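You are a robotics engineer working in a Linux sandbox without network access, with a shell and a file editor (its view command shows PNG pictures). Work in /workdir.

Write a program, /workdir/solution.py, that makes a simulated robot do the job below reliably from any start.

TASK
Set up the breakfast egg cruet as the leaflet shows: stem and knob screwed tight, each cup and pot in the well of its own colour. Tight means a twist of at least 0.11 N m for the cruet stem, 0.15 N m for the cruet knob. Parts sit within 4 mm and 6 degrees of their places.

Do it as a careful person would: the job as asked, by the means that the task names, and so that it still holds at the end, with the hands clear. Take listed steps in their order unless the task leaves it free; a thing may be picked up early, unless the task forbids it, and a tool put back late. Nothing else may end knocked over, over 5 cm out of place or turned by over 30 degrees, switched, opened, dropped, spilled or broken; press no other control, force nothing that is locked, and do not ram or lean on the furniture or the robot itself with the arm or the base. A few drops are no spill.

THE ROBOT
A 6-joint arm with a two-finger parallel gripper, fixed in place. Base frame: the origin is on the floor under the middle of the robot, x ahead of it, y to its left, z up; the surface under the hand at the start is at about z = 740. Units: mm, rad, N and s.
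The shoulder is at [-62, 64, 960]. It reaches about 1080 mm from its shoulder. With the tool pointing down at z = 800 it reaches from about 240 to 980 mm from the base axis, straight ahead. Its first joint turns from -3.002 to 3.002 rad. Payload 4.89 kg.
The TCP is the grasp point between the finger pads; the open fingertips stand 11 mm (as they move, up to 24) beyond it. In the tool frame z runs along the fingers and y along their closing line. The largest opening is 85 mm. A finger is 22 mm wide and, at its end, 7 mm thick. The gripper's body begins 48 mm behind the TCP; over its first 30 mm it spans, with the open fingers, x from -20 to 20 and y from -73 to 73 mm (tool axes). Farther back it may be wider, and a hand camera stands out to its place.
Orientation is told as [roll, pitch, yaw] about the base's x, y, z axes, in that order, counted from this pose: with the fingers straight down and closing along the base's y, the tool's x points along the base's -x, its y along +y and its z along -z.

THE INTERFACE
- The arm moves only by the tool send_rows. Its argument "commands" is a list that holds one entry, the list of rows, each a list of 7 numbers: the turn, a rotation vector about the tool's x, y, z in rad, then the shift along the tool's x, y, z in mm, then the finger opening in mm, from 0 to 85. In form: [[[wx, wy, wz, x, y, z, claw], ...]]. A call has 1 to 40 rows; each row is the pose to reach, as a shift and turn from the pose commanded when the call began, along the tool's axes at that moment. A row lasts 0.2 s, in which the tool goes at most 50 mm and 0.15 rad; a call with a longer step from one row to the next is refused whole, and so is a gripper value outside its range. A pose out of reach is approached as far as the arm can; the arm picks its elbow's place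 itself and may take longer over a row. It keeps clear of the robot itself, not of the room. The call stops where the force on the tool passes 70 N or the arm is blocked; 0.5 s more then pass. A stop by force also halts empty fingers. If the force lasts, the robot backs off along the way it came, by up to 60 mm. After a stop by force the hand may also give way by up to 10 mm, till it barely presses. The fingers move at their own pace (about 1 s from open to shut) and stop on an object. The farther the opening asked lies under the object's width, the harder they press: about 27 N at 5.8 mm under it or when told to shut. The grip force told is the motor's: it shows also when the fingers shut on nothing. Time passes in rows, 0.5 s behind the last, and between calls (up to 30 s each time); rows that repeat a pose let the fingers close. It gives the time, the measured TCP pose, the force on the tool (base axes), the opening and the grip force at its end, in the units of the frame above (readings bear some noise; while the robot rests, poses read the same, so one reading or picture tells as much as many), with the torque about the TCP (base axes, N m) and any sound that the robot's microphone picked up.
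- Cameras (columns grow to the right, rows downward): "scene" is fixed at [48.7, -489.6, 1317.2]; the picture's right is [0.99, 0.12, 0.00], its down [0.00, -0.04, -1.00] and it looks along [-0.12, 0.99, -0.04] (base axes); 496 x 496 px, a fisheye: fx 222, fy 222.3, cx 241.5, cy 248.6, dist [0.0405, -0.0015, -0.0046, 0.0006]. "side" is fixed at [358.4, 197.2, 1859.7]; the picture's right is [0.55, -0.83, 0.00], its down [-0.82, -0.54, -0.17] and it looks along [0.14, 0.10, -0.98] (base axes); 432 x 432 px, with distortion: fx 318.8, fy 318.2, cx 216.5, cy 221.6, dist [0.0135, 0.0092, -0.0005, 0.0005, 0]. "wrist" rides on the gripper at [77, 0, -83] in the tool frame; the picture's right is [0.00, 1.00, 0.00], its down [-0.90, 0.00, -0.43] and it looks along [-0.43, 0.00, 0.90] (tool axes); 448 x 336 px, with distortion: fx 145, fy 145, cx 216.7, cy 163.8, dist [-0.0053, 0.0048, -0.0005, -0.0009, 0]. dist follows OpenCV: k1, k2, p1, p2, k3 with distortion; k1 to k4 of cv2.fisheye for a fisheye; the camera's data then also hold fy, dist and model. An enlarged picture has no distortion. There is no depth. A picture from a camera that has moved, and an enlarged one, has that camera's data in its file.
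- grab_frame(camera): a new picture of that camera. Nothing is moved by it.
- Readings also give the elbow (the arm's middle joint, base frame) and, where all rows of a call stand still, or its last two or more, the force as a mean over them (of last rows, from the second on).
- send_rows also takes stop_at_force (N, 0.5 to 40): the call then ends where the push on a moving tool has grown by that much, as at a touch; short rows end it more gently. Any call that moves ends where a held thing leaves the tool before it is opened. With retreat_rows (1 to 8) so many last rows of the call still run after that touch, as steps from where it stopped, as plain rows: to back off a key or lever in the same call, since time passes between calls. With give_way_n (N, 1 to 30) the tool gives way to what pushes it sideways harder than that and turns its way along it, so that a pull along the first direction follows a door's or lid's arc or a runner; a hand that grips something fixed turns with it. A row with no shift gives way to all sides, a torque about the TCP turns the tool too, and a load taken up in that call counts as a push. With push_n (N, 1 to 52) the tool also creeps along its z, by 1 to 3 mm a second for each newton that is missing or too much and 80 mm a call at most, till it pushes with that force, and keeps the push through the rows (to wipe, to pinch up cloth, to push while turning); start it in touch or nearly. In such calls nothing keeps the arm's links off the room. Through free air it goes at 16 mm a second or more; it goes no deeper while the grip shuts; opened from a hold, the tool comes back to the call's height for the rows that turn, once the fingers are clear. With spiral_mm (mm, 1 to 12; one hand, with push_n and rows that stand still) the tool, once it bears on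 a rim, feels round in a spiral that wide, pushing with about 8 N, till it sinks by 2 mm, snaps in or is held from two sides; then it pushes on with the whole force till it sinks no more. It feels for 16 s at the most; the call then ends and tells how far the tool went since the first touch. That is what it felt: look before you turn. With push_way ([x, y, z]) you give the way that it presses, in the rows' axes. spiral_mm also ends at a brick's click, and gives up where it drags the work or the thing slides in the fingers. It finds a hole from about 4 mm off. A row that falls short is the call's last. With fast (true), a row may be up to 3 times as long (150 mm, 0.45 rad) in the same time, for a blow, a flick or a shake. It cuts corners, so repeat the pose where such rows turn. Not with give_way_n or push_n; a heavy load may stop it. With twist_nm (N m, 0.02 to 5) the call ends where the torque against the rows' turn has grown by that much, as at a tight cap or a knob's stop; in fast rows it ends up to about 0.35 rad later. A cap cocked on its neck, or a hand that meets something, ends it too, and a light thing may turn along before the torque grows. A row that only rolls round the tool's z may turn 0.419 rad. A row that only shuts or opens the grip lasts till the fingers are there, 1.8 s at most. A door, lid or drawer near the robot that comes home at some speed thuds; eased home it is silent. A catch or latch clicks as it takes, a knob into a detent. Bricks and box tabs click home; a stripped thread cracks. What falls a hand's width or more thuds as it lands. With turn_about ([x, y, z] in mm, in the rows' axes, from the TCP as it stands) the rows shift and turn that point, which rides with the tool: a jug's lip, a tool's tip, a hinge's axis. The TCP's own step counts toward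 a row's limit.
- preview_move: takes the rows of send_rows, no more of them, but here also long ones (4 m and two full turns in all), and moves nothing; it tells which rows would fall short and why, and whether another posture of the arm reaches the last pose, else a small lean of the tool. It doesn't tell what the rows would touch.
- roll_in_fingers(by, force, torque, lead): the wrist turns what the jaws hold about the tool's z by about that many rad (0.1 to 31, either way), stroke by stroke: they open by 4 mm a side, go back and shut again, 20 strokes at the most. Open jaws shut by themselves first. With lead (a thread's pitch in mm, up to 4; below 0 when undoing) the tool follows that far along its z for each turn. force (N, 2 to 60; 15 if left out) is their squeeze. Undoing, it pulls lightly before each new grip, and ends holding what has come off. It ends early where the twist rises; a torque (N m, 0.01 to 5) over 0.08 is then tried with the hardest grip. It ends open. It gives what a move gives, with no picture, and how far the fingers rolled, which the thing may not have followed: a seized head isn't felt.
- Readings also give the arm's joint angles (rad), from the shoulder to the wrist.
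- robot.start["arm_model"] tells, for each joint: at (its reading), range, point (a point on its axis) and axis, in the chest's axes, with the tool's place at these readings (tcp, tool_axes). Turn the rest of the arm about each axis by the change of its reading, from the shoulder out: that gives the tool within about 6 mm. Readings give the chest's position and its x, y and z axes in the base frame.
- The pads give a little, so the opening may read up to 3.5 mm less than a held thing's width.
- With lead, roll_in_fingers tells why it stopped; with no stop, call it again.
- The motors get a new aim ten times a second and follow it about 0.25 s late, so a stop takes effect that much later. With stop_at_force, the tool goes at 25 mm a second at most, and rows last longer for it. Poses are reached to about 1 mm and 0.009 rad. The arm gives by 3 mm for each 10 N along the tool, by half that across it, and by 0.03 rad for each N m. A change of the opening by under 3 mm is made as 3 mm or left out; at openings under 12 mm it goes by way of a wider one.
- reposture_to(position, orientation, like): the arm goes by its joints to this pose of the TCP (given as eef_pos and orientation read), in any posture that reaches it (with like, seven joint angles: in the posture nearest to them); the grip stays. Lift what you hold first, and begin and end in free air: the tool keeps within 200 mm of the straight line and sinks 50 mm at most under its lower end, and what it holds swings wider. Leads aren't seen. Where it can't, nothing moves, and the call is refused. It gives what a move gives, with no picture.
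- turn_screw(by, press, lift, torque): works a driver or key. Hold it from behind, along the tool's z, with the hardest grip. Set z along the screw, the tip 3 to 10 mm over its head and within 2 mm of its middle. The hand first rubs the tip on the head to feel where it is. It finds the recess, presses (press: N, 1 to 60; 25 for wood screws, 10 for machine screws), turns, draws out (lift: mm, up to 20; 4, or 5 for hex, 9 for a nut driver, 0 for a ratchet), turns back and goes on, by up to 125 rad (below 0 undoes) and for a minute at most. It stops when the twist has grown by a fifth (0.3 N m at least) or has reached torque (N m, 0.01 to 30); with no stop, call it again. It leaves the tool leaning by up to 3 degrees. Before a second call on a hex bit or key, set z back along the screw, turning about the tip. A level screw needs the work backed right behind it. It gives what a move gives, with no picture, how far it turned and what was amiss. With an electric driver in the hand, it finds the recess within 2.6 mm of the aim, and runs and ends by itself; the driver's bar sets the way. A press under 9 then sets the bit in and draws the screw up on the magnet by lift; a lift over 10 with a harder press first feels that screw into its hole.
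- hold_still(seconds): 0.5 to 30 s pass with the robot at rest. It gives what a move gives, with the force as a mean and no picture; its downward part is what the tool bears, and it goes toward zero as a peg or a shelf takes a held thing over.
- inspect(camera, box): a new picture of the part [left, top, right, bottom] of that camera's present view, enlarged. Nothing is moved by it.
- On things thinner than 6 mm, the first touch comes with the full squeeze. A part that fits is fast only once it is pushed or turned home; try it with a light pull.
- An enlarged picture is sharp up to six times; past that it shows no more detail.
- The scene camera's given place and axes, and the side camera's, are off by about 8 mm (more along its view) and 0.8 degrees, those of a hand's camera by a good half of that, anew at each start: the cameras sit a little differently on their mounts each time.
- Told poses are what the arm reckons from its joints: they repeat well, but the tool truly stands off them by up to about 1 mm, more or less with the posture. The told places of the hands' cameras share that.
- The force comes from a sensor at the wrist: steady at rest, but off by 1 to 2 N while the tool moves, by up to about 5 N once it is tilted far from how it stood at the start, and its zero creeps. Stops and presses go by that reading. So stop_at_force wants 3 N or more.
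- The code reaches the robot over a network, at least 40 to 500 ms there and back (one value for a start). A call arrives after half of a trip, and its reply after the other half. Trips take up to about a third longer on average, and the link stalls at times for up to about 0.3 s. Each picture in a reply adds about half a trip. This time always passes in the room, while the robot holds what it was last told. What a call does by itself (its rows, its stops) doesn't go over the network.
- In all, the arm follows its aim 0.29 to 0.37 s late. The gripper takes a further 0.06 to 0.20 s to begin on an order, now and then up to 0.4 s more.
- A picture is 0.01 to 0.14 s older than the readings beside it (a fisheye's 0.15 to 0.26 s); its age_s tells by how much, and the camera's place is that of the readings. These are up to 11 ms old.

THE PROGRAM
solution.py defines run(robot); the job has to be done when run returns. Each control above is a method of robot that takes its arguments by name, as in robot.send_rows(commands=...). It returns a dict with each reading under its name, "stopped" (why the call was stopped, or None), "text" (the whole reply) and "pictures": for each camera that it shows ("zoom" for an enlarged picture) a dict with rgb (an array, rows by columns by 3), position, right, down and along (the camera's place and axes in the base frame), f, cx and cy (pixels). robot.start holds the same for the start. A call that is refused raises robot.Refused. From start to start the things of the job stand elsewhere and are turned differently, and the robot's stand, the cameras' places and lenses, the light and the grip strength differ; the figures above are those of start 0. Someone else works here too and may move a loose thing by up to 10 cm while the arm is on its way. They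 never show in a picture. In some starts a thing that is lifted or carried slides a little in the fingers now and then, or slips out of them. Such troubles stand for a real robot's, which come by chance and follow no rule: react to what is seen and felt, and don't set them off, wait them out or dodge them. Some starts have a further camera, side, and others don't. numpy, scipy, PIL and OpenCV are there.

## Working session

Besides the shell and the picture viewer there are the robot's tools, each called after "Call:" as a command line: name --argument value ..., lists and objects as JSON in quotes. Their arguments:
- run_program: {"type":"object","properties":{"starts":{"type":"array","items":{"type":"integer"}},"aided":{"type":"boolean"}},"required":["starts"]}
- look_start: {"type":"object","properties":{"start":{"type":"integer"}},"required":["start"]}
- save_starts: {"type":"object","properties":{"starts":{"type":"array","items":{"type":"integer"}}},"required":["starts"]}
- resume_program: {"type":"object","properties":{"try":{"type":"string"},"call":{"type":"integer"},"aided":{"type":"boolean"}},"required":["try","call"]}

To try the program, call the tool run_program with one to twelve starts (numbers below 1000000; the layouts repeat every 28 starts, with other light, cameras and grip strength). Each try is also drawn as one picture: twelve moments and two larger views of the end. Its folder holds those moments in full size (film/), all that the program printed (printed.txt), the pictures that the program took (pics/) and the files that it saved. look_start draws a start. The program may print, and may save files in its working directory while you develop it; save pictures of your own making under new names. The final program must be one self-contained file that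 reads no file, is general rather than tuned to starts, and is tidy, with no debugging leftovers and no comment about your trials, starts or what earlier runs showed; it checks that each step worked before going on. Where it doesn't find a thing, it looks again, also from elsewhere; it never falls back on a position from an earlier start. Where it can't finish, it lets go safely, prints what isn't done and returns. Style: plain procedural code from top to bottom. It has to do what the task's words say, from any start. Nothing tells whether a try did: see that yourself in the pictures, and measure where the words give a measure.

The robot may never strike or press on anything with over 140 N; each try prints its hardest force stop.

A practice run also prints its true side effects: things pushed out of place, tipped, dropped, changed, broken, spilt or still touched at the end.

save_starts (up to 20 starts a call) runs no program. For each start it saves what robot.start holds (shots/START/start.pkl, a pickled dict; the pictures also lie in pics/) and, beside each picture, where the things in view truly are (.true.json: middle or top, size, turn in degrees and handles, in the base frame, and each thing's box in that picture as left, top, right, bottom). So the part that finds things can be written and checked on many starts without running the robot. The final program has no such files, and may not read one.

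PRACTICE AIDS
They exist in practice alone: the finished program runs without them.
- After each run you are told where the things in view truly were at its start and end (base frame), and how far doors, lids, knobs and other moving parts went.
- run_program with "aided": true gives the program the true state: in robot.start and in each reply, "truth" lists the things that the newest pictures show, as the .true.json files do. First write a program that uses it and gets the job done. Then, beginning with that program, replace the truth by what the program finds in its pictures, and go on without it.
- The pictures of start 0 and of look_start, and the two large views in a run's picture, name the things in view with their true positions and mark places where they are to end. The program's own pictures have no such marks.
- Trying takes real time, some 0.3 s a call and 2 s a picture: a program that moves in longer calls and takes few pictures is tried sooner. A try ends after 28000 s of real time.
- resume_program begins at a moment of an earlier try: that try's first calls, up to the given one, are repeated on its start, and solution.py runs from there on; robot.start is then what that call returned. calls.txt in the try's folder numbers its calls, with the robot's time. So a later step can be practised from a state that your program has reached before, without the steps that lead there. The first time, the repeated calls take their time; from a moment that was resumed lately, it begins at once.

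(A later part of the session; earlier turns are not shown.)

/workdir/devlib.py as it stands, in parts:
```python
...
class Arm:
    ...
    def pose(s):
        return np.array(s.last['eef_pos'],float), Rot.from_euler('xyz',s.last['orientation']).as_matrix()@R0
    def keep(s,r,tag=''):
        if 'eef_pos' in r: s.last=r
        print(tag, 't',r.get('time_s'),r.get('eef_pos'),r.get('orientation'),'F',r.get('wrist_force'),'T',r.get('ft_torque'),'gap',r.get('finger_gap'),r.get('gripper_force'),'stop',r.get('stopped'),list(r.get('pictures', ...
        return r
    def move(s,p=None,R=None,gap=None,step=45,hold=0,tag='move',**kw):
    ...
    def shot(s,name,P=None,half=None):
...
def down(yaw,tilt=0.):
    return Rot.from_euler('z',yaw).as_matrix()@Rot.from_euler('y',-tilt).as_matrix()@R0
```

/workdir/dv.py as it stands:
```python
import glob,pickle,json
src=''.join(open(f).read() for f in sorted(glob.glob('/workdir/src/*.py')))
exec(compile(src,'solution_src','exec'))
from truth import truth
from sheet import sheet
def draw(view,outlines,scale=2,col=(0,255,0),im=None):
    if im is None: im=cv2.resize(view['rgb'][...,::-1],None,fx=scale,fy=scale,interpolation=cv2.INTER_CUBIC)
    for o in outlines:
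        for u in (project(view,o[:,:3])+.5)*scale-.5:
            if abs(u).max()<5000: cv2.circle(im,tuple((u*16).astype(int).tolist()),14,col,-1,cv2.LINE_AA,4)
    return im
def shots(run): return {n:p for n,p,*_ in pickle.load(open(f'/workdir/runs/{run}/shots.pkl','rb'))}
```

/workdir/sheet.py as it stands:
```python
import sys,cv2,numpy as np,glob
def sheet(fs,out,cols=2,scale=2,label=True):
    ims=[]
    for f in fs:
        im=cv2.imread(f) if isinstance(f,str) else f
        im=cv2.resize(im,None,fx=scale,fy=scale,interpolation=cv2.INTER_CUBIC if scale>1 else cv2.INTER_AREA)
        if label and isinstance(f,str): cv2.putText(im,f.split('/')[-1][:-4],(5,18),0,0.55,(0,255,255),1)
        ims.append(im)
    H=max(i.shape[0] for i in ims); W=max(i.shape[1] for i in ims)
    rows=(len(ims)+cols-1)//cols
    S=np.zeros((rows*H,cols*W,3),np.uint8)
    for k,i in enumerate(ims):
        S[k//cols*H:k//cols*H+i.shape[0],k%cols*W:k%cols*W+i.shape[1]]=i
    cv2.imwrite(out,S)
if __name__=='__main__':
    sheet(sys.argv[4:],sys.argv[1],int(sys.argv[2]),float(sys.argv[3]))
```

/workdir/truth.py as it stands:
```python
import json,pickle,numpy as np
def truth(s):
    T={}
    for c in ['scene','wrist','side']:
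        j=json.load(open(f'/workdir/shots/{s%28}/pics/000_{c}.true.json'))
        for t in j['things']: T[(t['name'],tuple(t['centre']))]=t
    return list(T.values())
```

View /workdir/v/a.png

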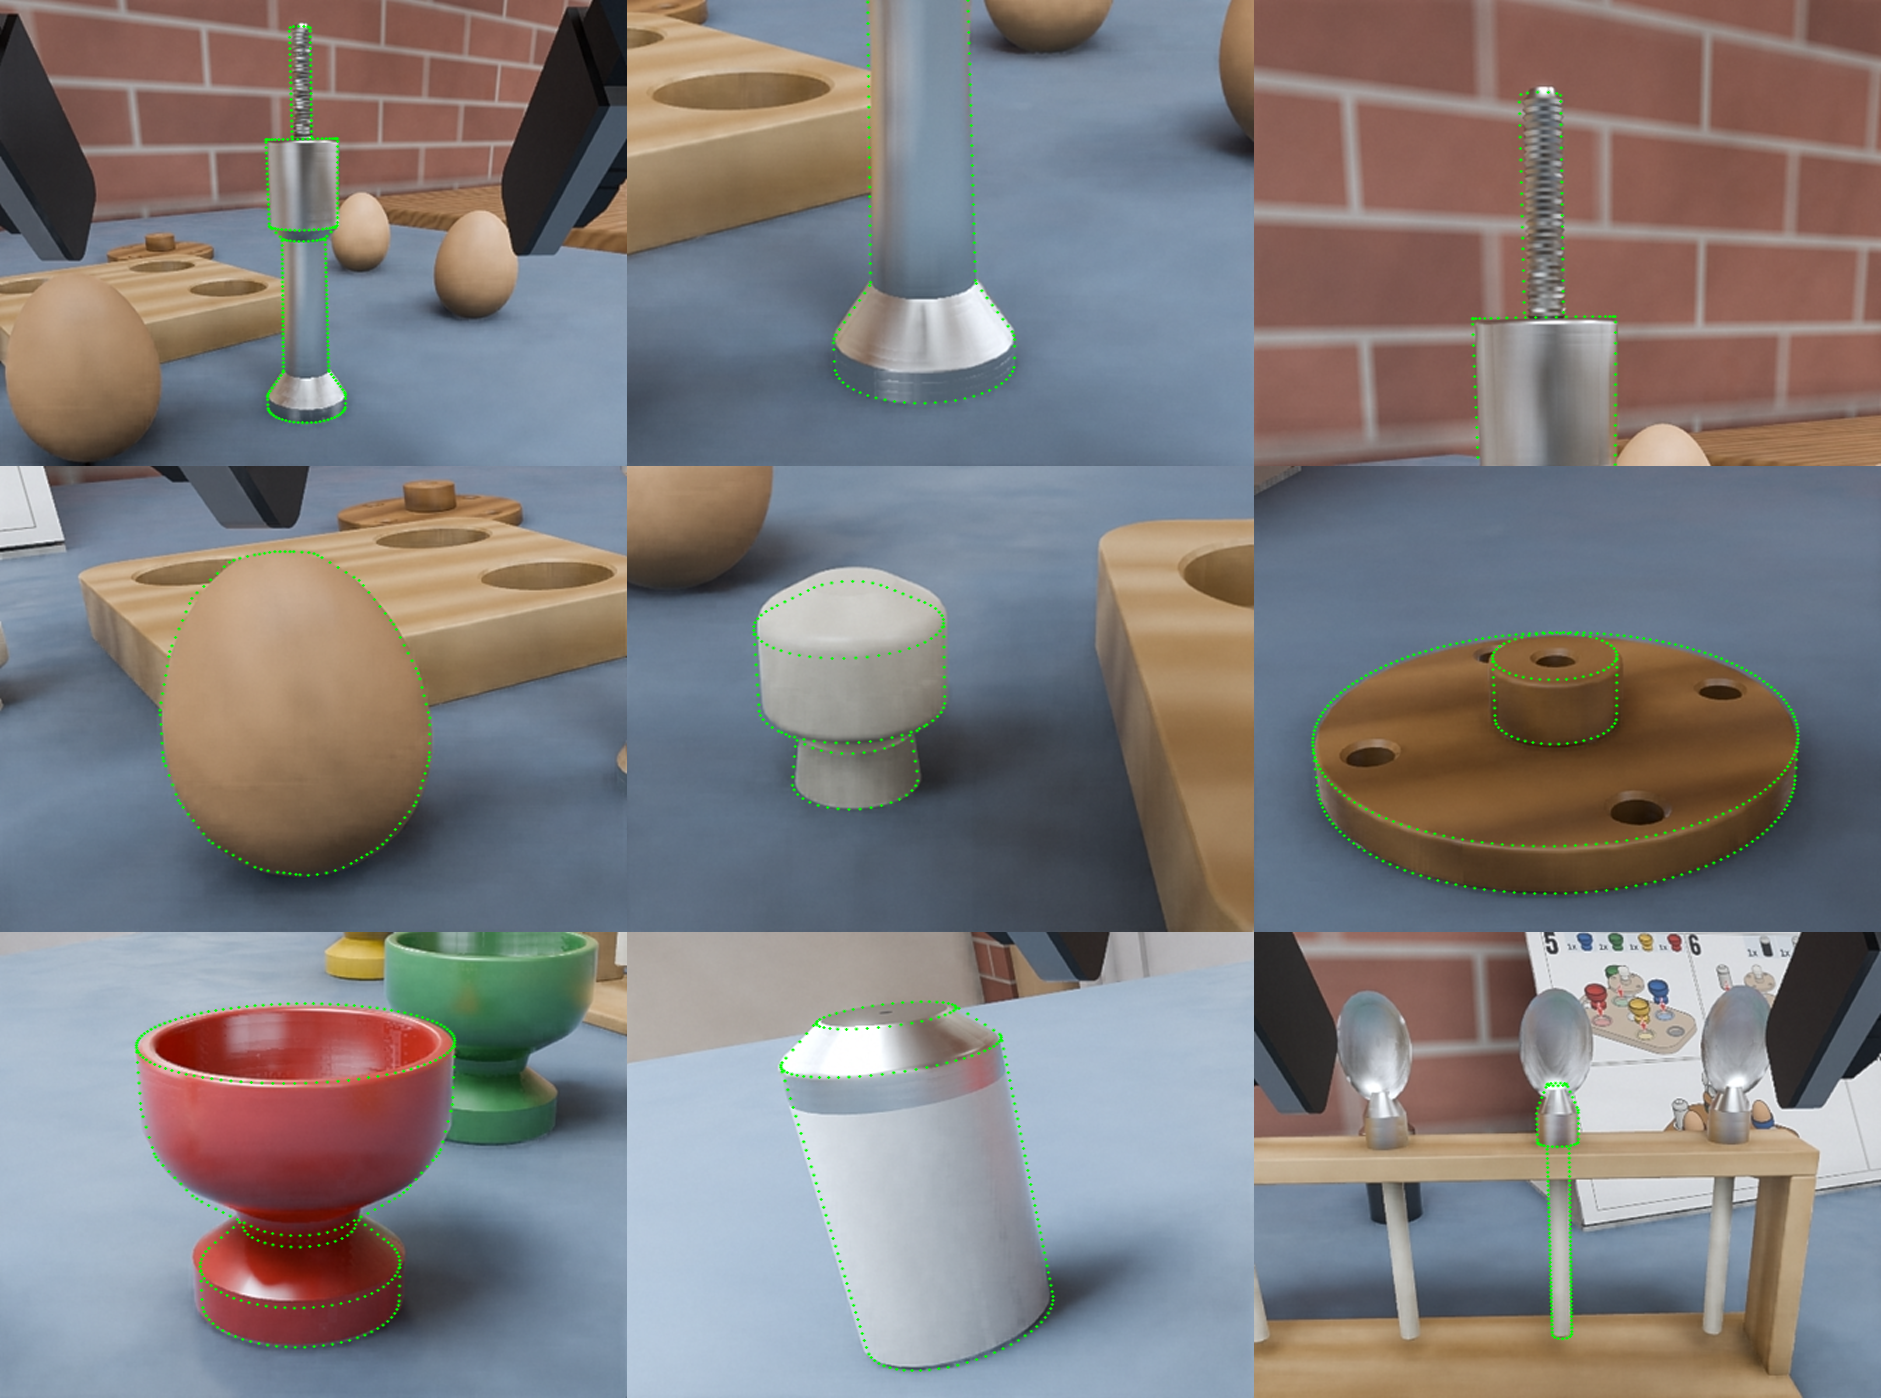

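```bash
cd /workdir; cat > solution.py <<'E'
import sys; sys.path.insert(0,'/workdir')
from devlib import *
def txt(r): print('   >>',' | '.join(l for l in r['text'].split('\n') if not l.startswith(('eef','orient','elbow','chest','joint','time','finger','gripper','wrist_f','ft_'))))
def run(robot):
    a=Arm(robot)
    rad=np.radians
    def tr(*names):
        print('   truth',[(t['name'],t['centre'],t['yaw'],t['tilt']) for t in robot.grab_frame(camera='wrist').get('truth',[]) if any(n in t['name'] for n in names)])
    def up(z=990,gap=None): p,R=a.cmd; a.move([p[0],p[1],z],R,gap=gap)
    def pick(name,P,R,opening,grip,zl=990):
        a.move([P[0],P[1],990],R,gap=opening); a.move([P[0],P[1],P[2]+60],R,hold=1); a.shot(name+'_hover',[P[0],P[1],P[2]-25],45)
        a.move(P,R,step=25); a.move(gap=grip); up(zl); a.shot(name+'_held',[P[0],P[1],zl-35],55)
    def place(name,P,R,opening,z0):
        a.move([P[0],P[1],990],R); a.move([P[0],P[1],z0+25],R,hold=1); a.shot(name+'_above',[P[0],P[1],z0-25],60)
        a.move([P[0],P[1],z0],R)
        txt(a.move([P[0],P[1],P[2]-6],R,stop_at_force=4,step=3)); a.shot(name+'_down',[P[0],P[1],P[2]-25],55)
        if opening: a.move(gap=opening); a.shot(name+'_open',[P[0],P[1],P[2]-25],55); up()
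    B=np.array([441.3,331.]); by=rad(-54.3)
    def loc(x,y): return B+np.array([[np.cos(by),-np.sin(by)],[np.sin(by),np.cos(by)]])@[x,y]
    a.gap=45; up()
    a.move([600,380,990],down(0.7,0.3),gap=85,hold=1); a.shot('leaf1',[759,448,790],50); a.shot('leaf2',[626,594,800],50)
    pick('ring',[890,212,773.5],down(0.3),45,0)
    place('ring',[*B,881.5],down(0.3-rad(38.3)),45,916); tr('ring','base')
    pick('knob',[637,247,776],down(0.5),45,0)
    place('knob',[*B,904],down(0),0,918)
    for k in range(4):
        r=a.keep(robot.roll_in_fingers(by=31,force=15,torque=0.19,lead=1.0),'roll'); txt(r)
        a.shot('knob_roll',[*B,870],50); tr('ring','base','knob')
        if r['stopped']: break
    a.cmd=a.pose(); a.cmd=(a.cmd[0],down(a.last['orientation'][2])); a.gap=45; up()
    pick('cup',[243,508,794.5],down(0.5),72,0)
    place('cup',[*loc(-58,-50),805.5],down(rad(-13.5)),62,817); tr('red')
    pick('pot',[156,474,792],down(0.5),60,0)
    place('pot',[*loc(-116,0),803],down(rad(-54)),46,815); tr('salt')
    pick('egg',[574,124,783.7],down(0.),66,0)
    place('egg',[*loc(-58,-50),812],down(rad(-13.5)),56,845); tr('egg','red')
    pick('sp_edge',[413,624,870],down(rad(22)),40,0)
    place('sp_edge',[*loc(0,-34),902],down(rad(36)),32,978); tr('spoon')
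    pick('sp_face',[434,574,868],down(rad(-68)),30,0)
    place('sp_face',[*loc(-34,0),900],down(rad(36)),16,976); tr('spoon')
    pick('sp_collar',[393,674,850],down(rad(-68)),30,0)
    a.move([441,331,1000],down(rad(36)),hold=1); a.shot('all',[441,331,830],130)
    robot.inspect(camera='side',box=[150,190,250,275])
    a.move([393,674,990],down(rad(-68))); txt(a.move([393,674,848],stop_at_force=4,step=3)); a.move(gap=30); up()
E
```

```text
(no output)
```

Call:
resume_program --try "006_start0" --call 17 --aided true

```text
start 0: the program crashed; ended at 476 s after 141 calls; force stops 0; side effects: ec spoon1 is still touched; picture: runs/008_start0/film.png
truly, at the start (base frame, mm): cruet base middle [450.0, 327.0, 755.0], turned -53.0 degrees; spoon ring middle [890.0, 212.0, 750.0], turned 164.0 degrees; red egg cup middle [243.0, 508.0, 763.0], turned 47.0 degrees; boiled egg middle [734.0, -16.0, 768.0], turned 37.0 degrees; egg spoon middle [373.0, 724.0, 812.0], turned -68.0 degrees; yellow egg cup middle [288.0, 794.0, 763.0], turned 148.0 degrees; boiled egg middle [671.0, 343.0, 768.0], turned -127.0 degrees; egg spoon middle [393.0, 674.0, 812.0], turned -68.0 degrees; green egg cup middle [294.0, 597.0, 763.0], turned 51.0 degrees; boiled egg middle [574.0, 124.0, 768.0], turned -102.0 degrees; egg spoon middle [413.0, 624.0, 812.0], turned -68.0 degrees; blue egg cup middle [614.0, 424.0, 763.0], turned -117.0 degrees; boiled egg middle [852.0, 46.0, 768.0], turned 40.0 degrees; egg spoon middle [434.0, 574.0, 812.0], turned -68.0 degrees; salt pot middle [156.0, 474.0, 770.0], turned 99.0 degrees; pepper pot middle [527.0, 780.0, 770.0], turned -124.0 degrees
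truly, at the end (base frame, mm): cruet base middle [441.0, 331.0, 755.0], turned -54.0 degrees; spoon ring middle [441.0, 331.0, 858.0], turned 130.0 degrees; red egg cup middle [367.0, 349.0, 773.0], turned 4.0 degrees; boiled egg middle [734.0, -16.0, 768.0], turned 37.0 degrees; egg spoon middle [369.0, 723.0, 812.0], turned -66.0 degrees; yellow egg cup middle [288.0, 794.0, 763.0], turned 148.0 degrees; boiled egg middle [671.0, 343.0, 768.0], turned -127.0 degrees; egg spoon middle [392.0, 676.0, 949.0], turned -66.0 degrees; green egg cup middle [294.0, 597.0, 763.0], turned 51.0 degrees; boiled egg middle [368.0, 349.0, 804.0], turned -116.0 degrees; egg spoon middle [422.0, 331.0, 902.0], turned -48.0 degrees; blue egg cup middle [614.0, 424.0, 763.0], turned -117.0 degrees; boiled egg middle [852.0, 46.0, 768.0], turned 40.0 degrees; egg spoon middle [420.0, 357.0, 844.0], turned 54.0 degrees; salt pot middle [374.0, 424.0, 780.0], turned 16.0 degrees; pepper pot middle [527.0, 780.0, 770.0], turned -124.0 degrees
 336.0, 900.0], -50.0, 32), ('egg spoon', [420.0, 357.0, 844.0], 54.0, 0)]
move (9.8s real) t 461.8 [393.3, 673.7, 985.8] [-0.005, -0.016, -1.192] F [0.3, -1.3, 0.4] T [0.18, 0.05, -0.03] gap 30.0 0.1 stop None []
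    err [ 0.3 -0.3 -4.2] [-0.0167 -0.0013 -0.0052]
move (2.2s real) t 463.2 [393.8, 672.8, 905.2] [-0.005, -0.014, -1.191] F [-0.3, -0.4, 0.6] T [0.05, -0.04, -0.01] gap 30.0 0.0 stop None []
    err [ 0.8 -1.2 -4.8] [-0.0149 -0.0006 -0.0042]
shot sp_collar_hover 1.1s 4.61 times; it has an f, cx and cy of its own (333, 448, 3) 669.1
move (5.0s real) t 464.9 [393.3, 672.0, 847.0] [-0.003, -0.014, -1.191] F [-0.4, -0.6, 3.8] T [0.12, 0.05, -0.01] gap 30.0 0.0 stop None []
    err [ 0.3 -2.  -3. ] [-0.0141 -0.0024 -0.0042]
move (6.4s real) t 466.2 [393.5, 671.9, 848.2] [-0.002, -0.01, -1.19] F [0.2, -0.4, 5.5] T [0.13, 0.03, -0.02] gap 12.8 26.8 stop None []
    err [ 0.5 -2.1 -1.8] [-0.01   -0.0019 -0.0032]
move (5.3s real) t 467.8 [393.4, 673.1, 986.0] [-0.004, -0.014, -1.19] F [0.5, -1.2, -0.6] T [0.15, 0.08, 0.0] gap 12.8 26.9 stop None []
    err [ 0.4 -0.9 -4. ] [-0.0145 -0.0015 -0.0032]
shot sp_collar_held 1.1s 2.81 times; it has an f, cx and cy of its own (333, 448, 3) 407.9
move (13.9s real) t 471.6 [441.4, 330.6, 1001.1] [-0.014, 0.005, 0.625] F [-0.1, -0.4, 0.0] T [0.05, 0.03, -0.01] gap 12.8 26.9 stop None []
    err [ 0.4 -0.4  1.1] [-0.0143 -0.0042 -0.0033]
shot all 1.3s 2.31 times; it has an f, cx and cy of its own (333, 448, 3) 334.6
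move (16.9s real) t 475.6 [393.2, 673.7, 985.5] [-0.006, -0.016, -1.191] F [0.0, -1.6, 0.0] T [0.23, -0.03, 0.0] gap 12.8 26.7 stop None []
    err [ 0.2 -0.3 -4.5] [-0.0171 -0.0004 -0.0042]
Traceback (most recent call last):
  File "solution.py", line 44, in run
    a.move([393,674,990],down(rad(-68))); txt(a.move([393,674,848],stop_at_force=4,step=3)); a.move(gap=30); up()
                                              ~~~~~~^^^^^^^^^^^^^^^^^^^^^^^^^^^^^^^^^^^^^^
  File "/workdir/devlib.py", line 23, in move
    r=s.r.send_rows(commands=[rows],**kw)
Refused: the rows must be a list of 1 to 40 entries
```

```bash
cd /workdir; grep -v "^shot\|^    err" runs/008_start0/printed.txt | sed 's/move ([0-9.]*s real)//; s/stop None \[\]//; s/: the force on the tool changed.*//' | awk '/stopp|truth|roll|>>/{print prev; print; prev=""; next} {prev=$0}' | grep -v '^$' | cut -c1-330; ls runs/008_start0/pics | grep -c png
```

```text
 t 156.9 [441.0, 331.2, 915.6] [0.002, 0.004, -0.372] F [0.3, -0.5, 0.7] T [0.07, 0.05, 0.0] gap 24.0 26.7 
 t 160.5 [441.3, 331.3, 881.0] [0.002, 0.004, -0.372] F [-0.1, -0.3, 0.8] T [0.03, 0.0, 0.0] gap 24.0 27.0 stop stopped in row 14
   >> stopped in row 14
 t 163.7 [441.0, 331.4, 990.0] [0.004, 0.002, -0.372] F [-0.6, -0.1, 0.2] T [0.01, -0.05, -0.02] gap 44.8 0.1 
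   truth [('cruet base', [441.0, 331.0, 755.0], -54.0, 0), ('spoon ring', [442.0, 331.0, 858.0], 125.0, 0)]
 t 177.9 [441.0, 330.5, 918.1] [0.0, 0.004, 0.0] F [0.0, -0.6, 0.6] T [0.08, 0.0, 0.0] gap 26.0 26.9 
 t 179.3 [441.1, 330.6, 913.8] [0.0, 0.004, 0.0] F [-0.8, -0.6, 0.9] T [0.06, 0.02, 0.0] gap 26.0 27.1 stop stopped in row 3
   >> stopped in row 3
roll t 244.3 [441.1, 331.1, 912.4] [0.012, -0.004, -2.276] F [-0.4, -0.4, 0.8] T [0.04, -0.04, -0.02] gap 38.8 0.1 
   >> mean force: [-0.27, -0.37, 0.65] | strokes: 7
   truth [('cruet base', [441.0, 331.0, 755.0], -54.0, 0), ('spoon ring', [442.0, 331.0, 858.0], 125.0, 0)]
roll t 308.6 [441.2, 331.3, 909.2] [0.0, -0.002, -2.105] F [0.2, 0.0, 0.3] T [0.0, 0.03, -0.02] gap 38.8 0.0 
   >> mean force: [0.5, -0.15, 0.35] | strokes: 6
   truth [('cruet base', [441.0, 331.0, 755.0], -54.0, 0), ('spoon ring', [441.0, 331.0, 858.0], 125.0, 0)]
roll t 355.8 [440.8, 331.0, 909.6] [-0.013, 0.008, 0.595] F [-0.3, -0.7, 0.2] T [0.09, -0.04, -0.02] gap 38.8 0.0 stop the twist at the wrist rose to the torque asked for []
   >> mean force: [-0.2, -0.57, 0.15] | strokes: 5 | stopped: the twist at the wrist rose to the torque asked for
   truth [('cruet base', [441.0, 331.0, 755.0], -54.0, 0), ('spoon ring', [441.0, 331.0, 858.0], 130.0, 0)]
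 t 372.1 [366.8, 347.7, 816.7] [-0.012, -0.003, -0.237] F [0.6, -0.5, -0.6] T [0.06, 0.08, 0.01] gap 50.0 26.6 
 t 373.9 [366.2, 348.0, 807.5] [-0.007, 0.0, -0.237] F [-1.1, -0.1, 0.5] T [0.17, 0.04, -0.03] gap 50.0 26.2 stop stopped in row 5
   >> stopped in row 5
 t 377.7 [366.3, 350.3, 990.5] [-0.015, -0.005, -0.238] F [0.0, -1.5, -0.9] T [0.21, 0.04, -0.02] gap 62.0 0.1 
   truth [('red egg cup', [367.0, 349.0, 773.0], 4.0, 0)]
 t 393.1 [374.2, 424.3, 814.6] [-0.01, -0.01, -0.944] F [0.5, -0.6, 0.3] T [0.08, 0.09, 0.0] gap 31.6 26.8 
 t 395.0 [374.6, 424.5, 801.0] [-0.01, -0.01, -0.944] F [0.1, -0.7, 1.1] T [0.14, 0.0, -0.02] gap 31.6 26.6 stop stopped in row 6
   >> stopped in row 6
 t 398.8 [374.4, 427.1, 990.3] [-0.01, -0.01, -0.944] F [0.6, -0.8, -0.5] T [0.11, 0.09, -0.01] gap 46.4 0.1 
   truth [('salt pot', [374.0, 424.0, 780.0], 16.0, 0)]
 t 414.4 [366.3, 349.8, 846.4] [-0.011, -0.004, -0.232] F [0.2, -1.1, -0.1] T [0.14, 0.03, 0.0] gap 40.0 25.8 
 t 417.1 [366.4, 349.3, 823.8] [-0.011, -0.004, -0.232] F [0.3, -0.7, 1.4] T [0.1, 0.07, -0.01] gap 40.0 25.5 stop stopped in row 10
   >> stopped in row 10
 t 420.5 [365.9, 351.7, 989.8] [-0.012, -0.005, -0.239] F [0.2, -0.7, -0.3] T [0.08, 0.05, -0.02] gap 56.0 0.2 
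   truth [('red egg cup', [367.0, 349.0, 773.0], 4.0, 0), ('boiled egg', [734.0, -16.0, 768.0], 37.0, 0), ('egg spoon', [373.0, 724.0, 812.0], -68.0, 0), ('yellow egg cup', [288.0, 794.0, 763.0], 148.0, 0), ('boiled egg', [671.0, 343.0, 768.0], -127.0, 0), ('egg spoon', [393.0, 674.0, 812.0], -68.0, 0), ('green egg cup', [294.0,
 t 433.8 [413.4, 313.5, 978.7] [-0.012, 0.007, 0.627] F [0.3, -0.5, 0.6] T [0.05, 0.05, -0.01] gap 21.6 27.0 
 t 435.6 [413.4, 313.6, 968.1] [-0.012, 0.005, 0.627] F [0.0, -1.0, 0.9] T [0.14, 0.0, -0.01] gap 21.6 27.0 stop stopped in row 6
   >> stopped in row 6
 t 438.4 [413.4, 313.6, 990.0] [-0.012, 0.005, 0.626] F [0.2, -1.0, -0.2] T [0.11, 0.05, -0.02] gap 32.0 0.0 
   truth [('spoon ring', [441.0, 331.0, 858.0], 130.0, 0), ('egg spoon', [373.0, 724.0, 812.0], -68.0, 0), ('egg spoon', [393.0, 674.0, 812.0], -68.0, 0), ('egg spoon', [417.0, 308.0, 914.0], -63.0, 5), ('egg spoon', [434.0, 574.0, 812.0], -68.0, 0)]
 t 454.2 [421.8, 358.6, 975.8] [-0.014, 0.007, 0.625] F [1.1, 0.0, 1.4] T [0.1, 0.14, -0.02] gap 5.2 24.1 
 t 455.4 [422.0, 358.8, 975.3] [-0.014, 0.003, 0.625] F [0.8, -0.7, 0.7] T [0.13, 0.11, 0.0] gap 5.2 24.6 stop stopped in row 3
   >> stopped in row 3
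 t 458.1 [422.2, 357.9, 990.0] [-0.01, 0.01, 0.625] F [-0.4, -0.6, -0.1] T [0.09, -0.06, -0.02] gap 16.0 0.0 
   truth [('spoon ring', [441.0, 331.0, 858.0], 130.0, 0), ('egg spoon', [373.0, 724.0, 812.0], -67.0, 0), ('egg spoon', [393.0, 674.0, 812.0], -67.0, 0), ('egg spoon', [426.0, 336.0, 900.0], -50.0, 32), ('egg spoon', [420.0, 357.0, 844.0], 54.0, 0)]
52
```

```bash
cd /workdir; python3 - <<'E'
from dv import *
L=pickle.load(open('runs/008_start0/shots.pkl','rb'))
print([n for n,*_ in L])
def lab(n,p,s=1):
    im=cv2.resize(p['rgb'][::-1,::-1,::-1],None,fx=s,fy=s,interpolation=cv2.INTER_CUBIC); cv2.putText(im,n,(5,18),0,0.55,(0,255,255),1); return im
sheet([lab(n,p,1.9) for n,p,*_ in L if n.startswith('leaf')],'v/a.png',2,1)
sheet([lab(n,p,.8) for n,p,*_ in L if not n.startswith(('leaf','sp_','all'))],'v/b.png',5,1)
E
```

```text
['leaf1', 'leaf2', 'ring_hover', 'ring_held', 'ring_above', 'ring_down', 'ring_open', 'knob_hover', 'knob_held', 'knob_above', 'knob_down', 'knob_roll', 'knob_roll', 'knob_roll', 'cup_hover', 'cup_held', 'cup_above', 'cup_down', 'cup_open', 'pot_hover', 'pot_held', 'pot_above', 'pot_down', 'pot_open', 'egg_hover', 'egg_held', 'egg_above', 'egg_down', 'egg_open', 'sp_edge_hover', 'sp_edge_held', 'sp_edge_above', 'sp_edge_down', 'sp_edge_open', 'sp_face_hover', 'sp_face_held', 'sp_face_above', 'sp_face_down', 'sp_face_open', 'sp_collar_hover', 'sp_collar_held', 'all']
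```

View /workdir/v/a.png

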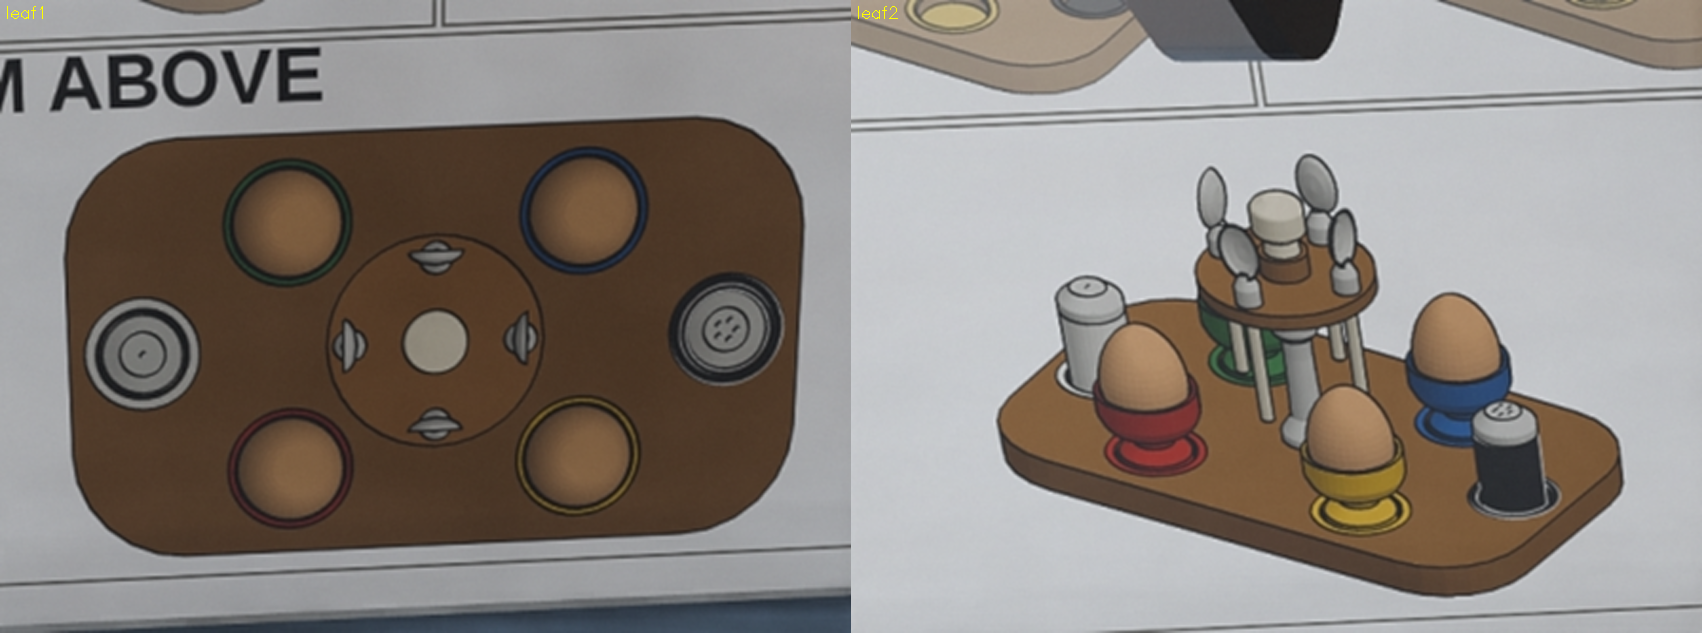

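View /workdir/v/b.png

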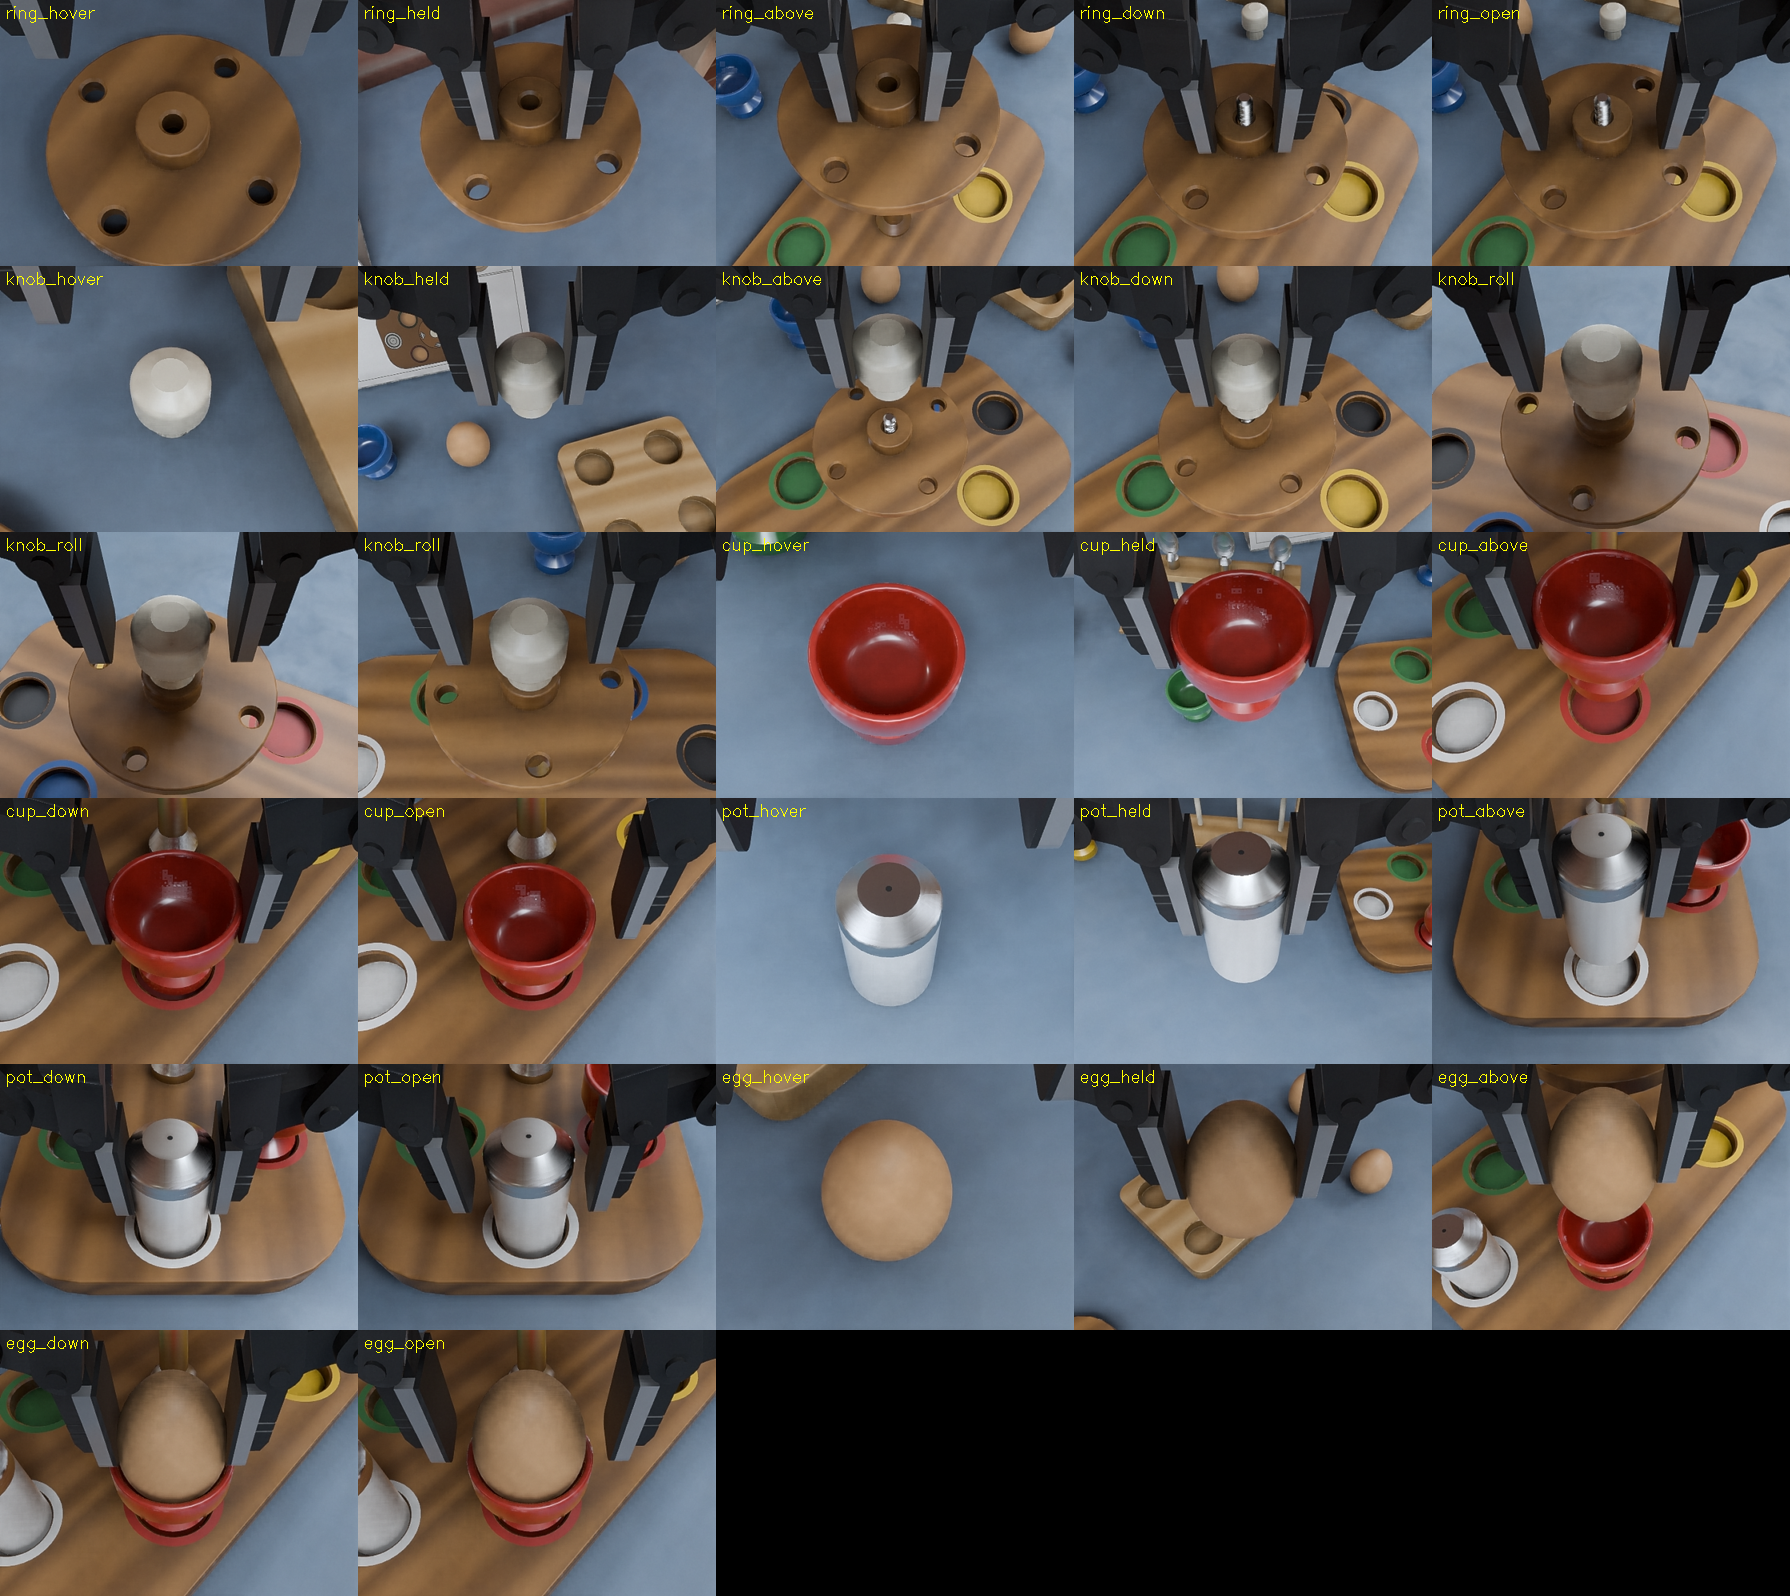

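```bash
cd /workdir; python3 - <<'E'
from dv import *
L=pickle.load(open('runs/008_start0/shots.pkl','rb'))
def lab(n,p,s=1):
    im=cv2.resize(p['rgb'][::-1,::-1,::-1],None,fx=s,fy=s,interpolation=cv2.INTER_CUBIC); cv2.putText(im,n,(5,18),0,0.55,(0,255,255),1); return im
sheet([lab(n,p,1) for n,p,*_ in L if n.startswith(('sp_','all')) and 'open' not in n]+[cv2.imread(sorted(glob.glob('runs/008_start0/pics/*zoom.png'))[-1])[50:383]],'v/b.png',4,1)
E
grep -n "gap" runs/008_start0/printed.txt | sed -n '/gap 5\.\|gap 21\.\|gap 12\./p' | cut -c1-140 | head -12
```

```text
167:move (3.2s real) t 427.6 [413.9, 624.9, 865.8] [-0.014, 0.004, 0.386] F [0.5, -1.2, 1.4] T [0.17, 0.08, 0.01] gap 21.6 26.9 stop None []
169:move (3.6s real) t 429.0 [413.4, 625.9, 985.9] [-0.014, 0.006, 0.386] F [0.5, -0.3, -0.7] T [0.02, 0.09, 0.01] gap 21.6 26.8 stop None [
172:move (5.7s real) t 431.4 [413.8, 313.6, 990.3] [-0.012, 0.005, 0.627] F [0.2, 0.3, -0.1] T [-0.06, 0.06, -0.01] gap 21.6 26.6 stop None 
174:move (2.7s real) t 432.6 [413.3, 313.3, 1003.6] [-0.012, 0.007, 0.627] F [0.4, -0.7, -0.3] T [0.1, 0.07, -0.02] gap 21.6 26.9 stop None 
177:move (2.4s real) t 433.8 [413.4, 313.5, 978.7] [-0.012, 0.007, 0.627] F [0.3, -0.5, 0.6] T [0.05, 0.05, -0.01] gap 21.6 27.0 stop None [
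179:move (4.1s real) t 435.6 [413.4, 313.6, 968.1] [-0.012, 0.005, 0.627] F [0.0, -1.0, 0.9] T [0.14, 0.0, -0.01] gap 21.6 27.0 stop stopped
196:move (6.1s real) t 446.8 [434.9, 572.0, 864.4] [-0.004, -0.012, -1.189] F [0.5, -0.9, 0.8] T [0.11, 0.11, 0.01] gap 5.2 24.4 stop None [
198:move (4.6s real) t 448.1 [435.1, 573.9, 987.2] [-0.004, -0.012, -1.189] F [0.5, -0.7, 0.4] T [0.09, 0.07, -0.01] gap 5.2 24.8 stop None 
201:move (10.6s real) t 451.8 [421.9, 358.0, 989.3] [-0.014, 0.007, 0.625] F [0.4, -0.1, 0.0] T [0.02, 0.09, -0.02] gap 5.2 24.2 stop None [
203:move (5.0s real) t 453.0 [421.7, 358.6, 1000.1] [-0.014, 0.009, 0.623] F [0.4, -0.8, 0.0] T [0.11, 0.08, 0.0] gap 5.2 24.6 stop None []
206:move (7.3s real) t 454.2 [421.8, 358.6, 975.8] [-0.014, 0.007, 0.625] F [1.1, 0.0, 1.4] T [0.1, 0.14, -0.02] gap 5.2 24.1 stop None []
208:move (5.6s real) t 455.4 [422.0, 358.8, 975.3] [-0.014, 0.003, 0.625] F [0.8, -0.7, 0.7] T [0.13, 0.11, 0.0] gap 5.2 24.6 stop stopped i
```

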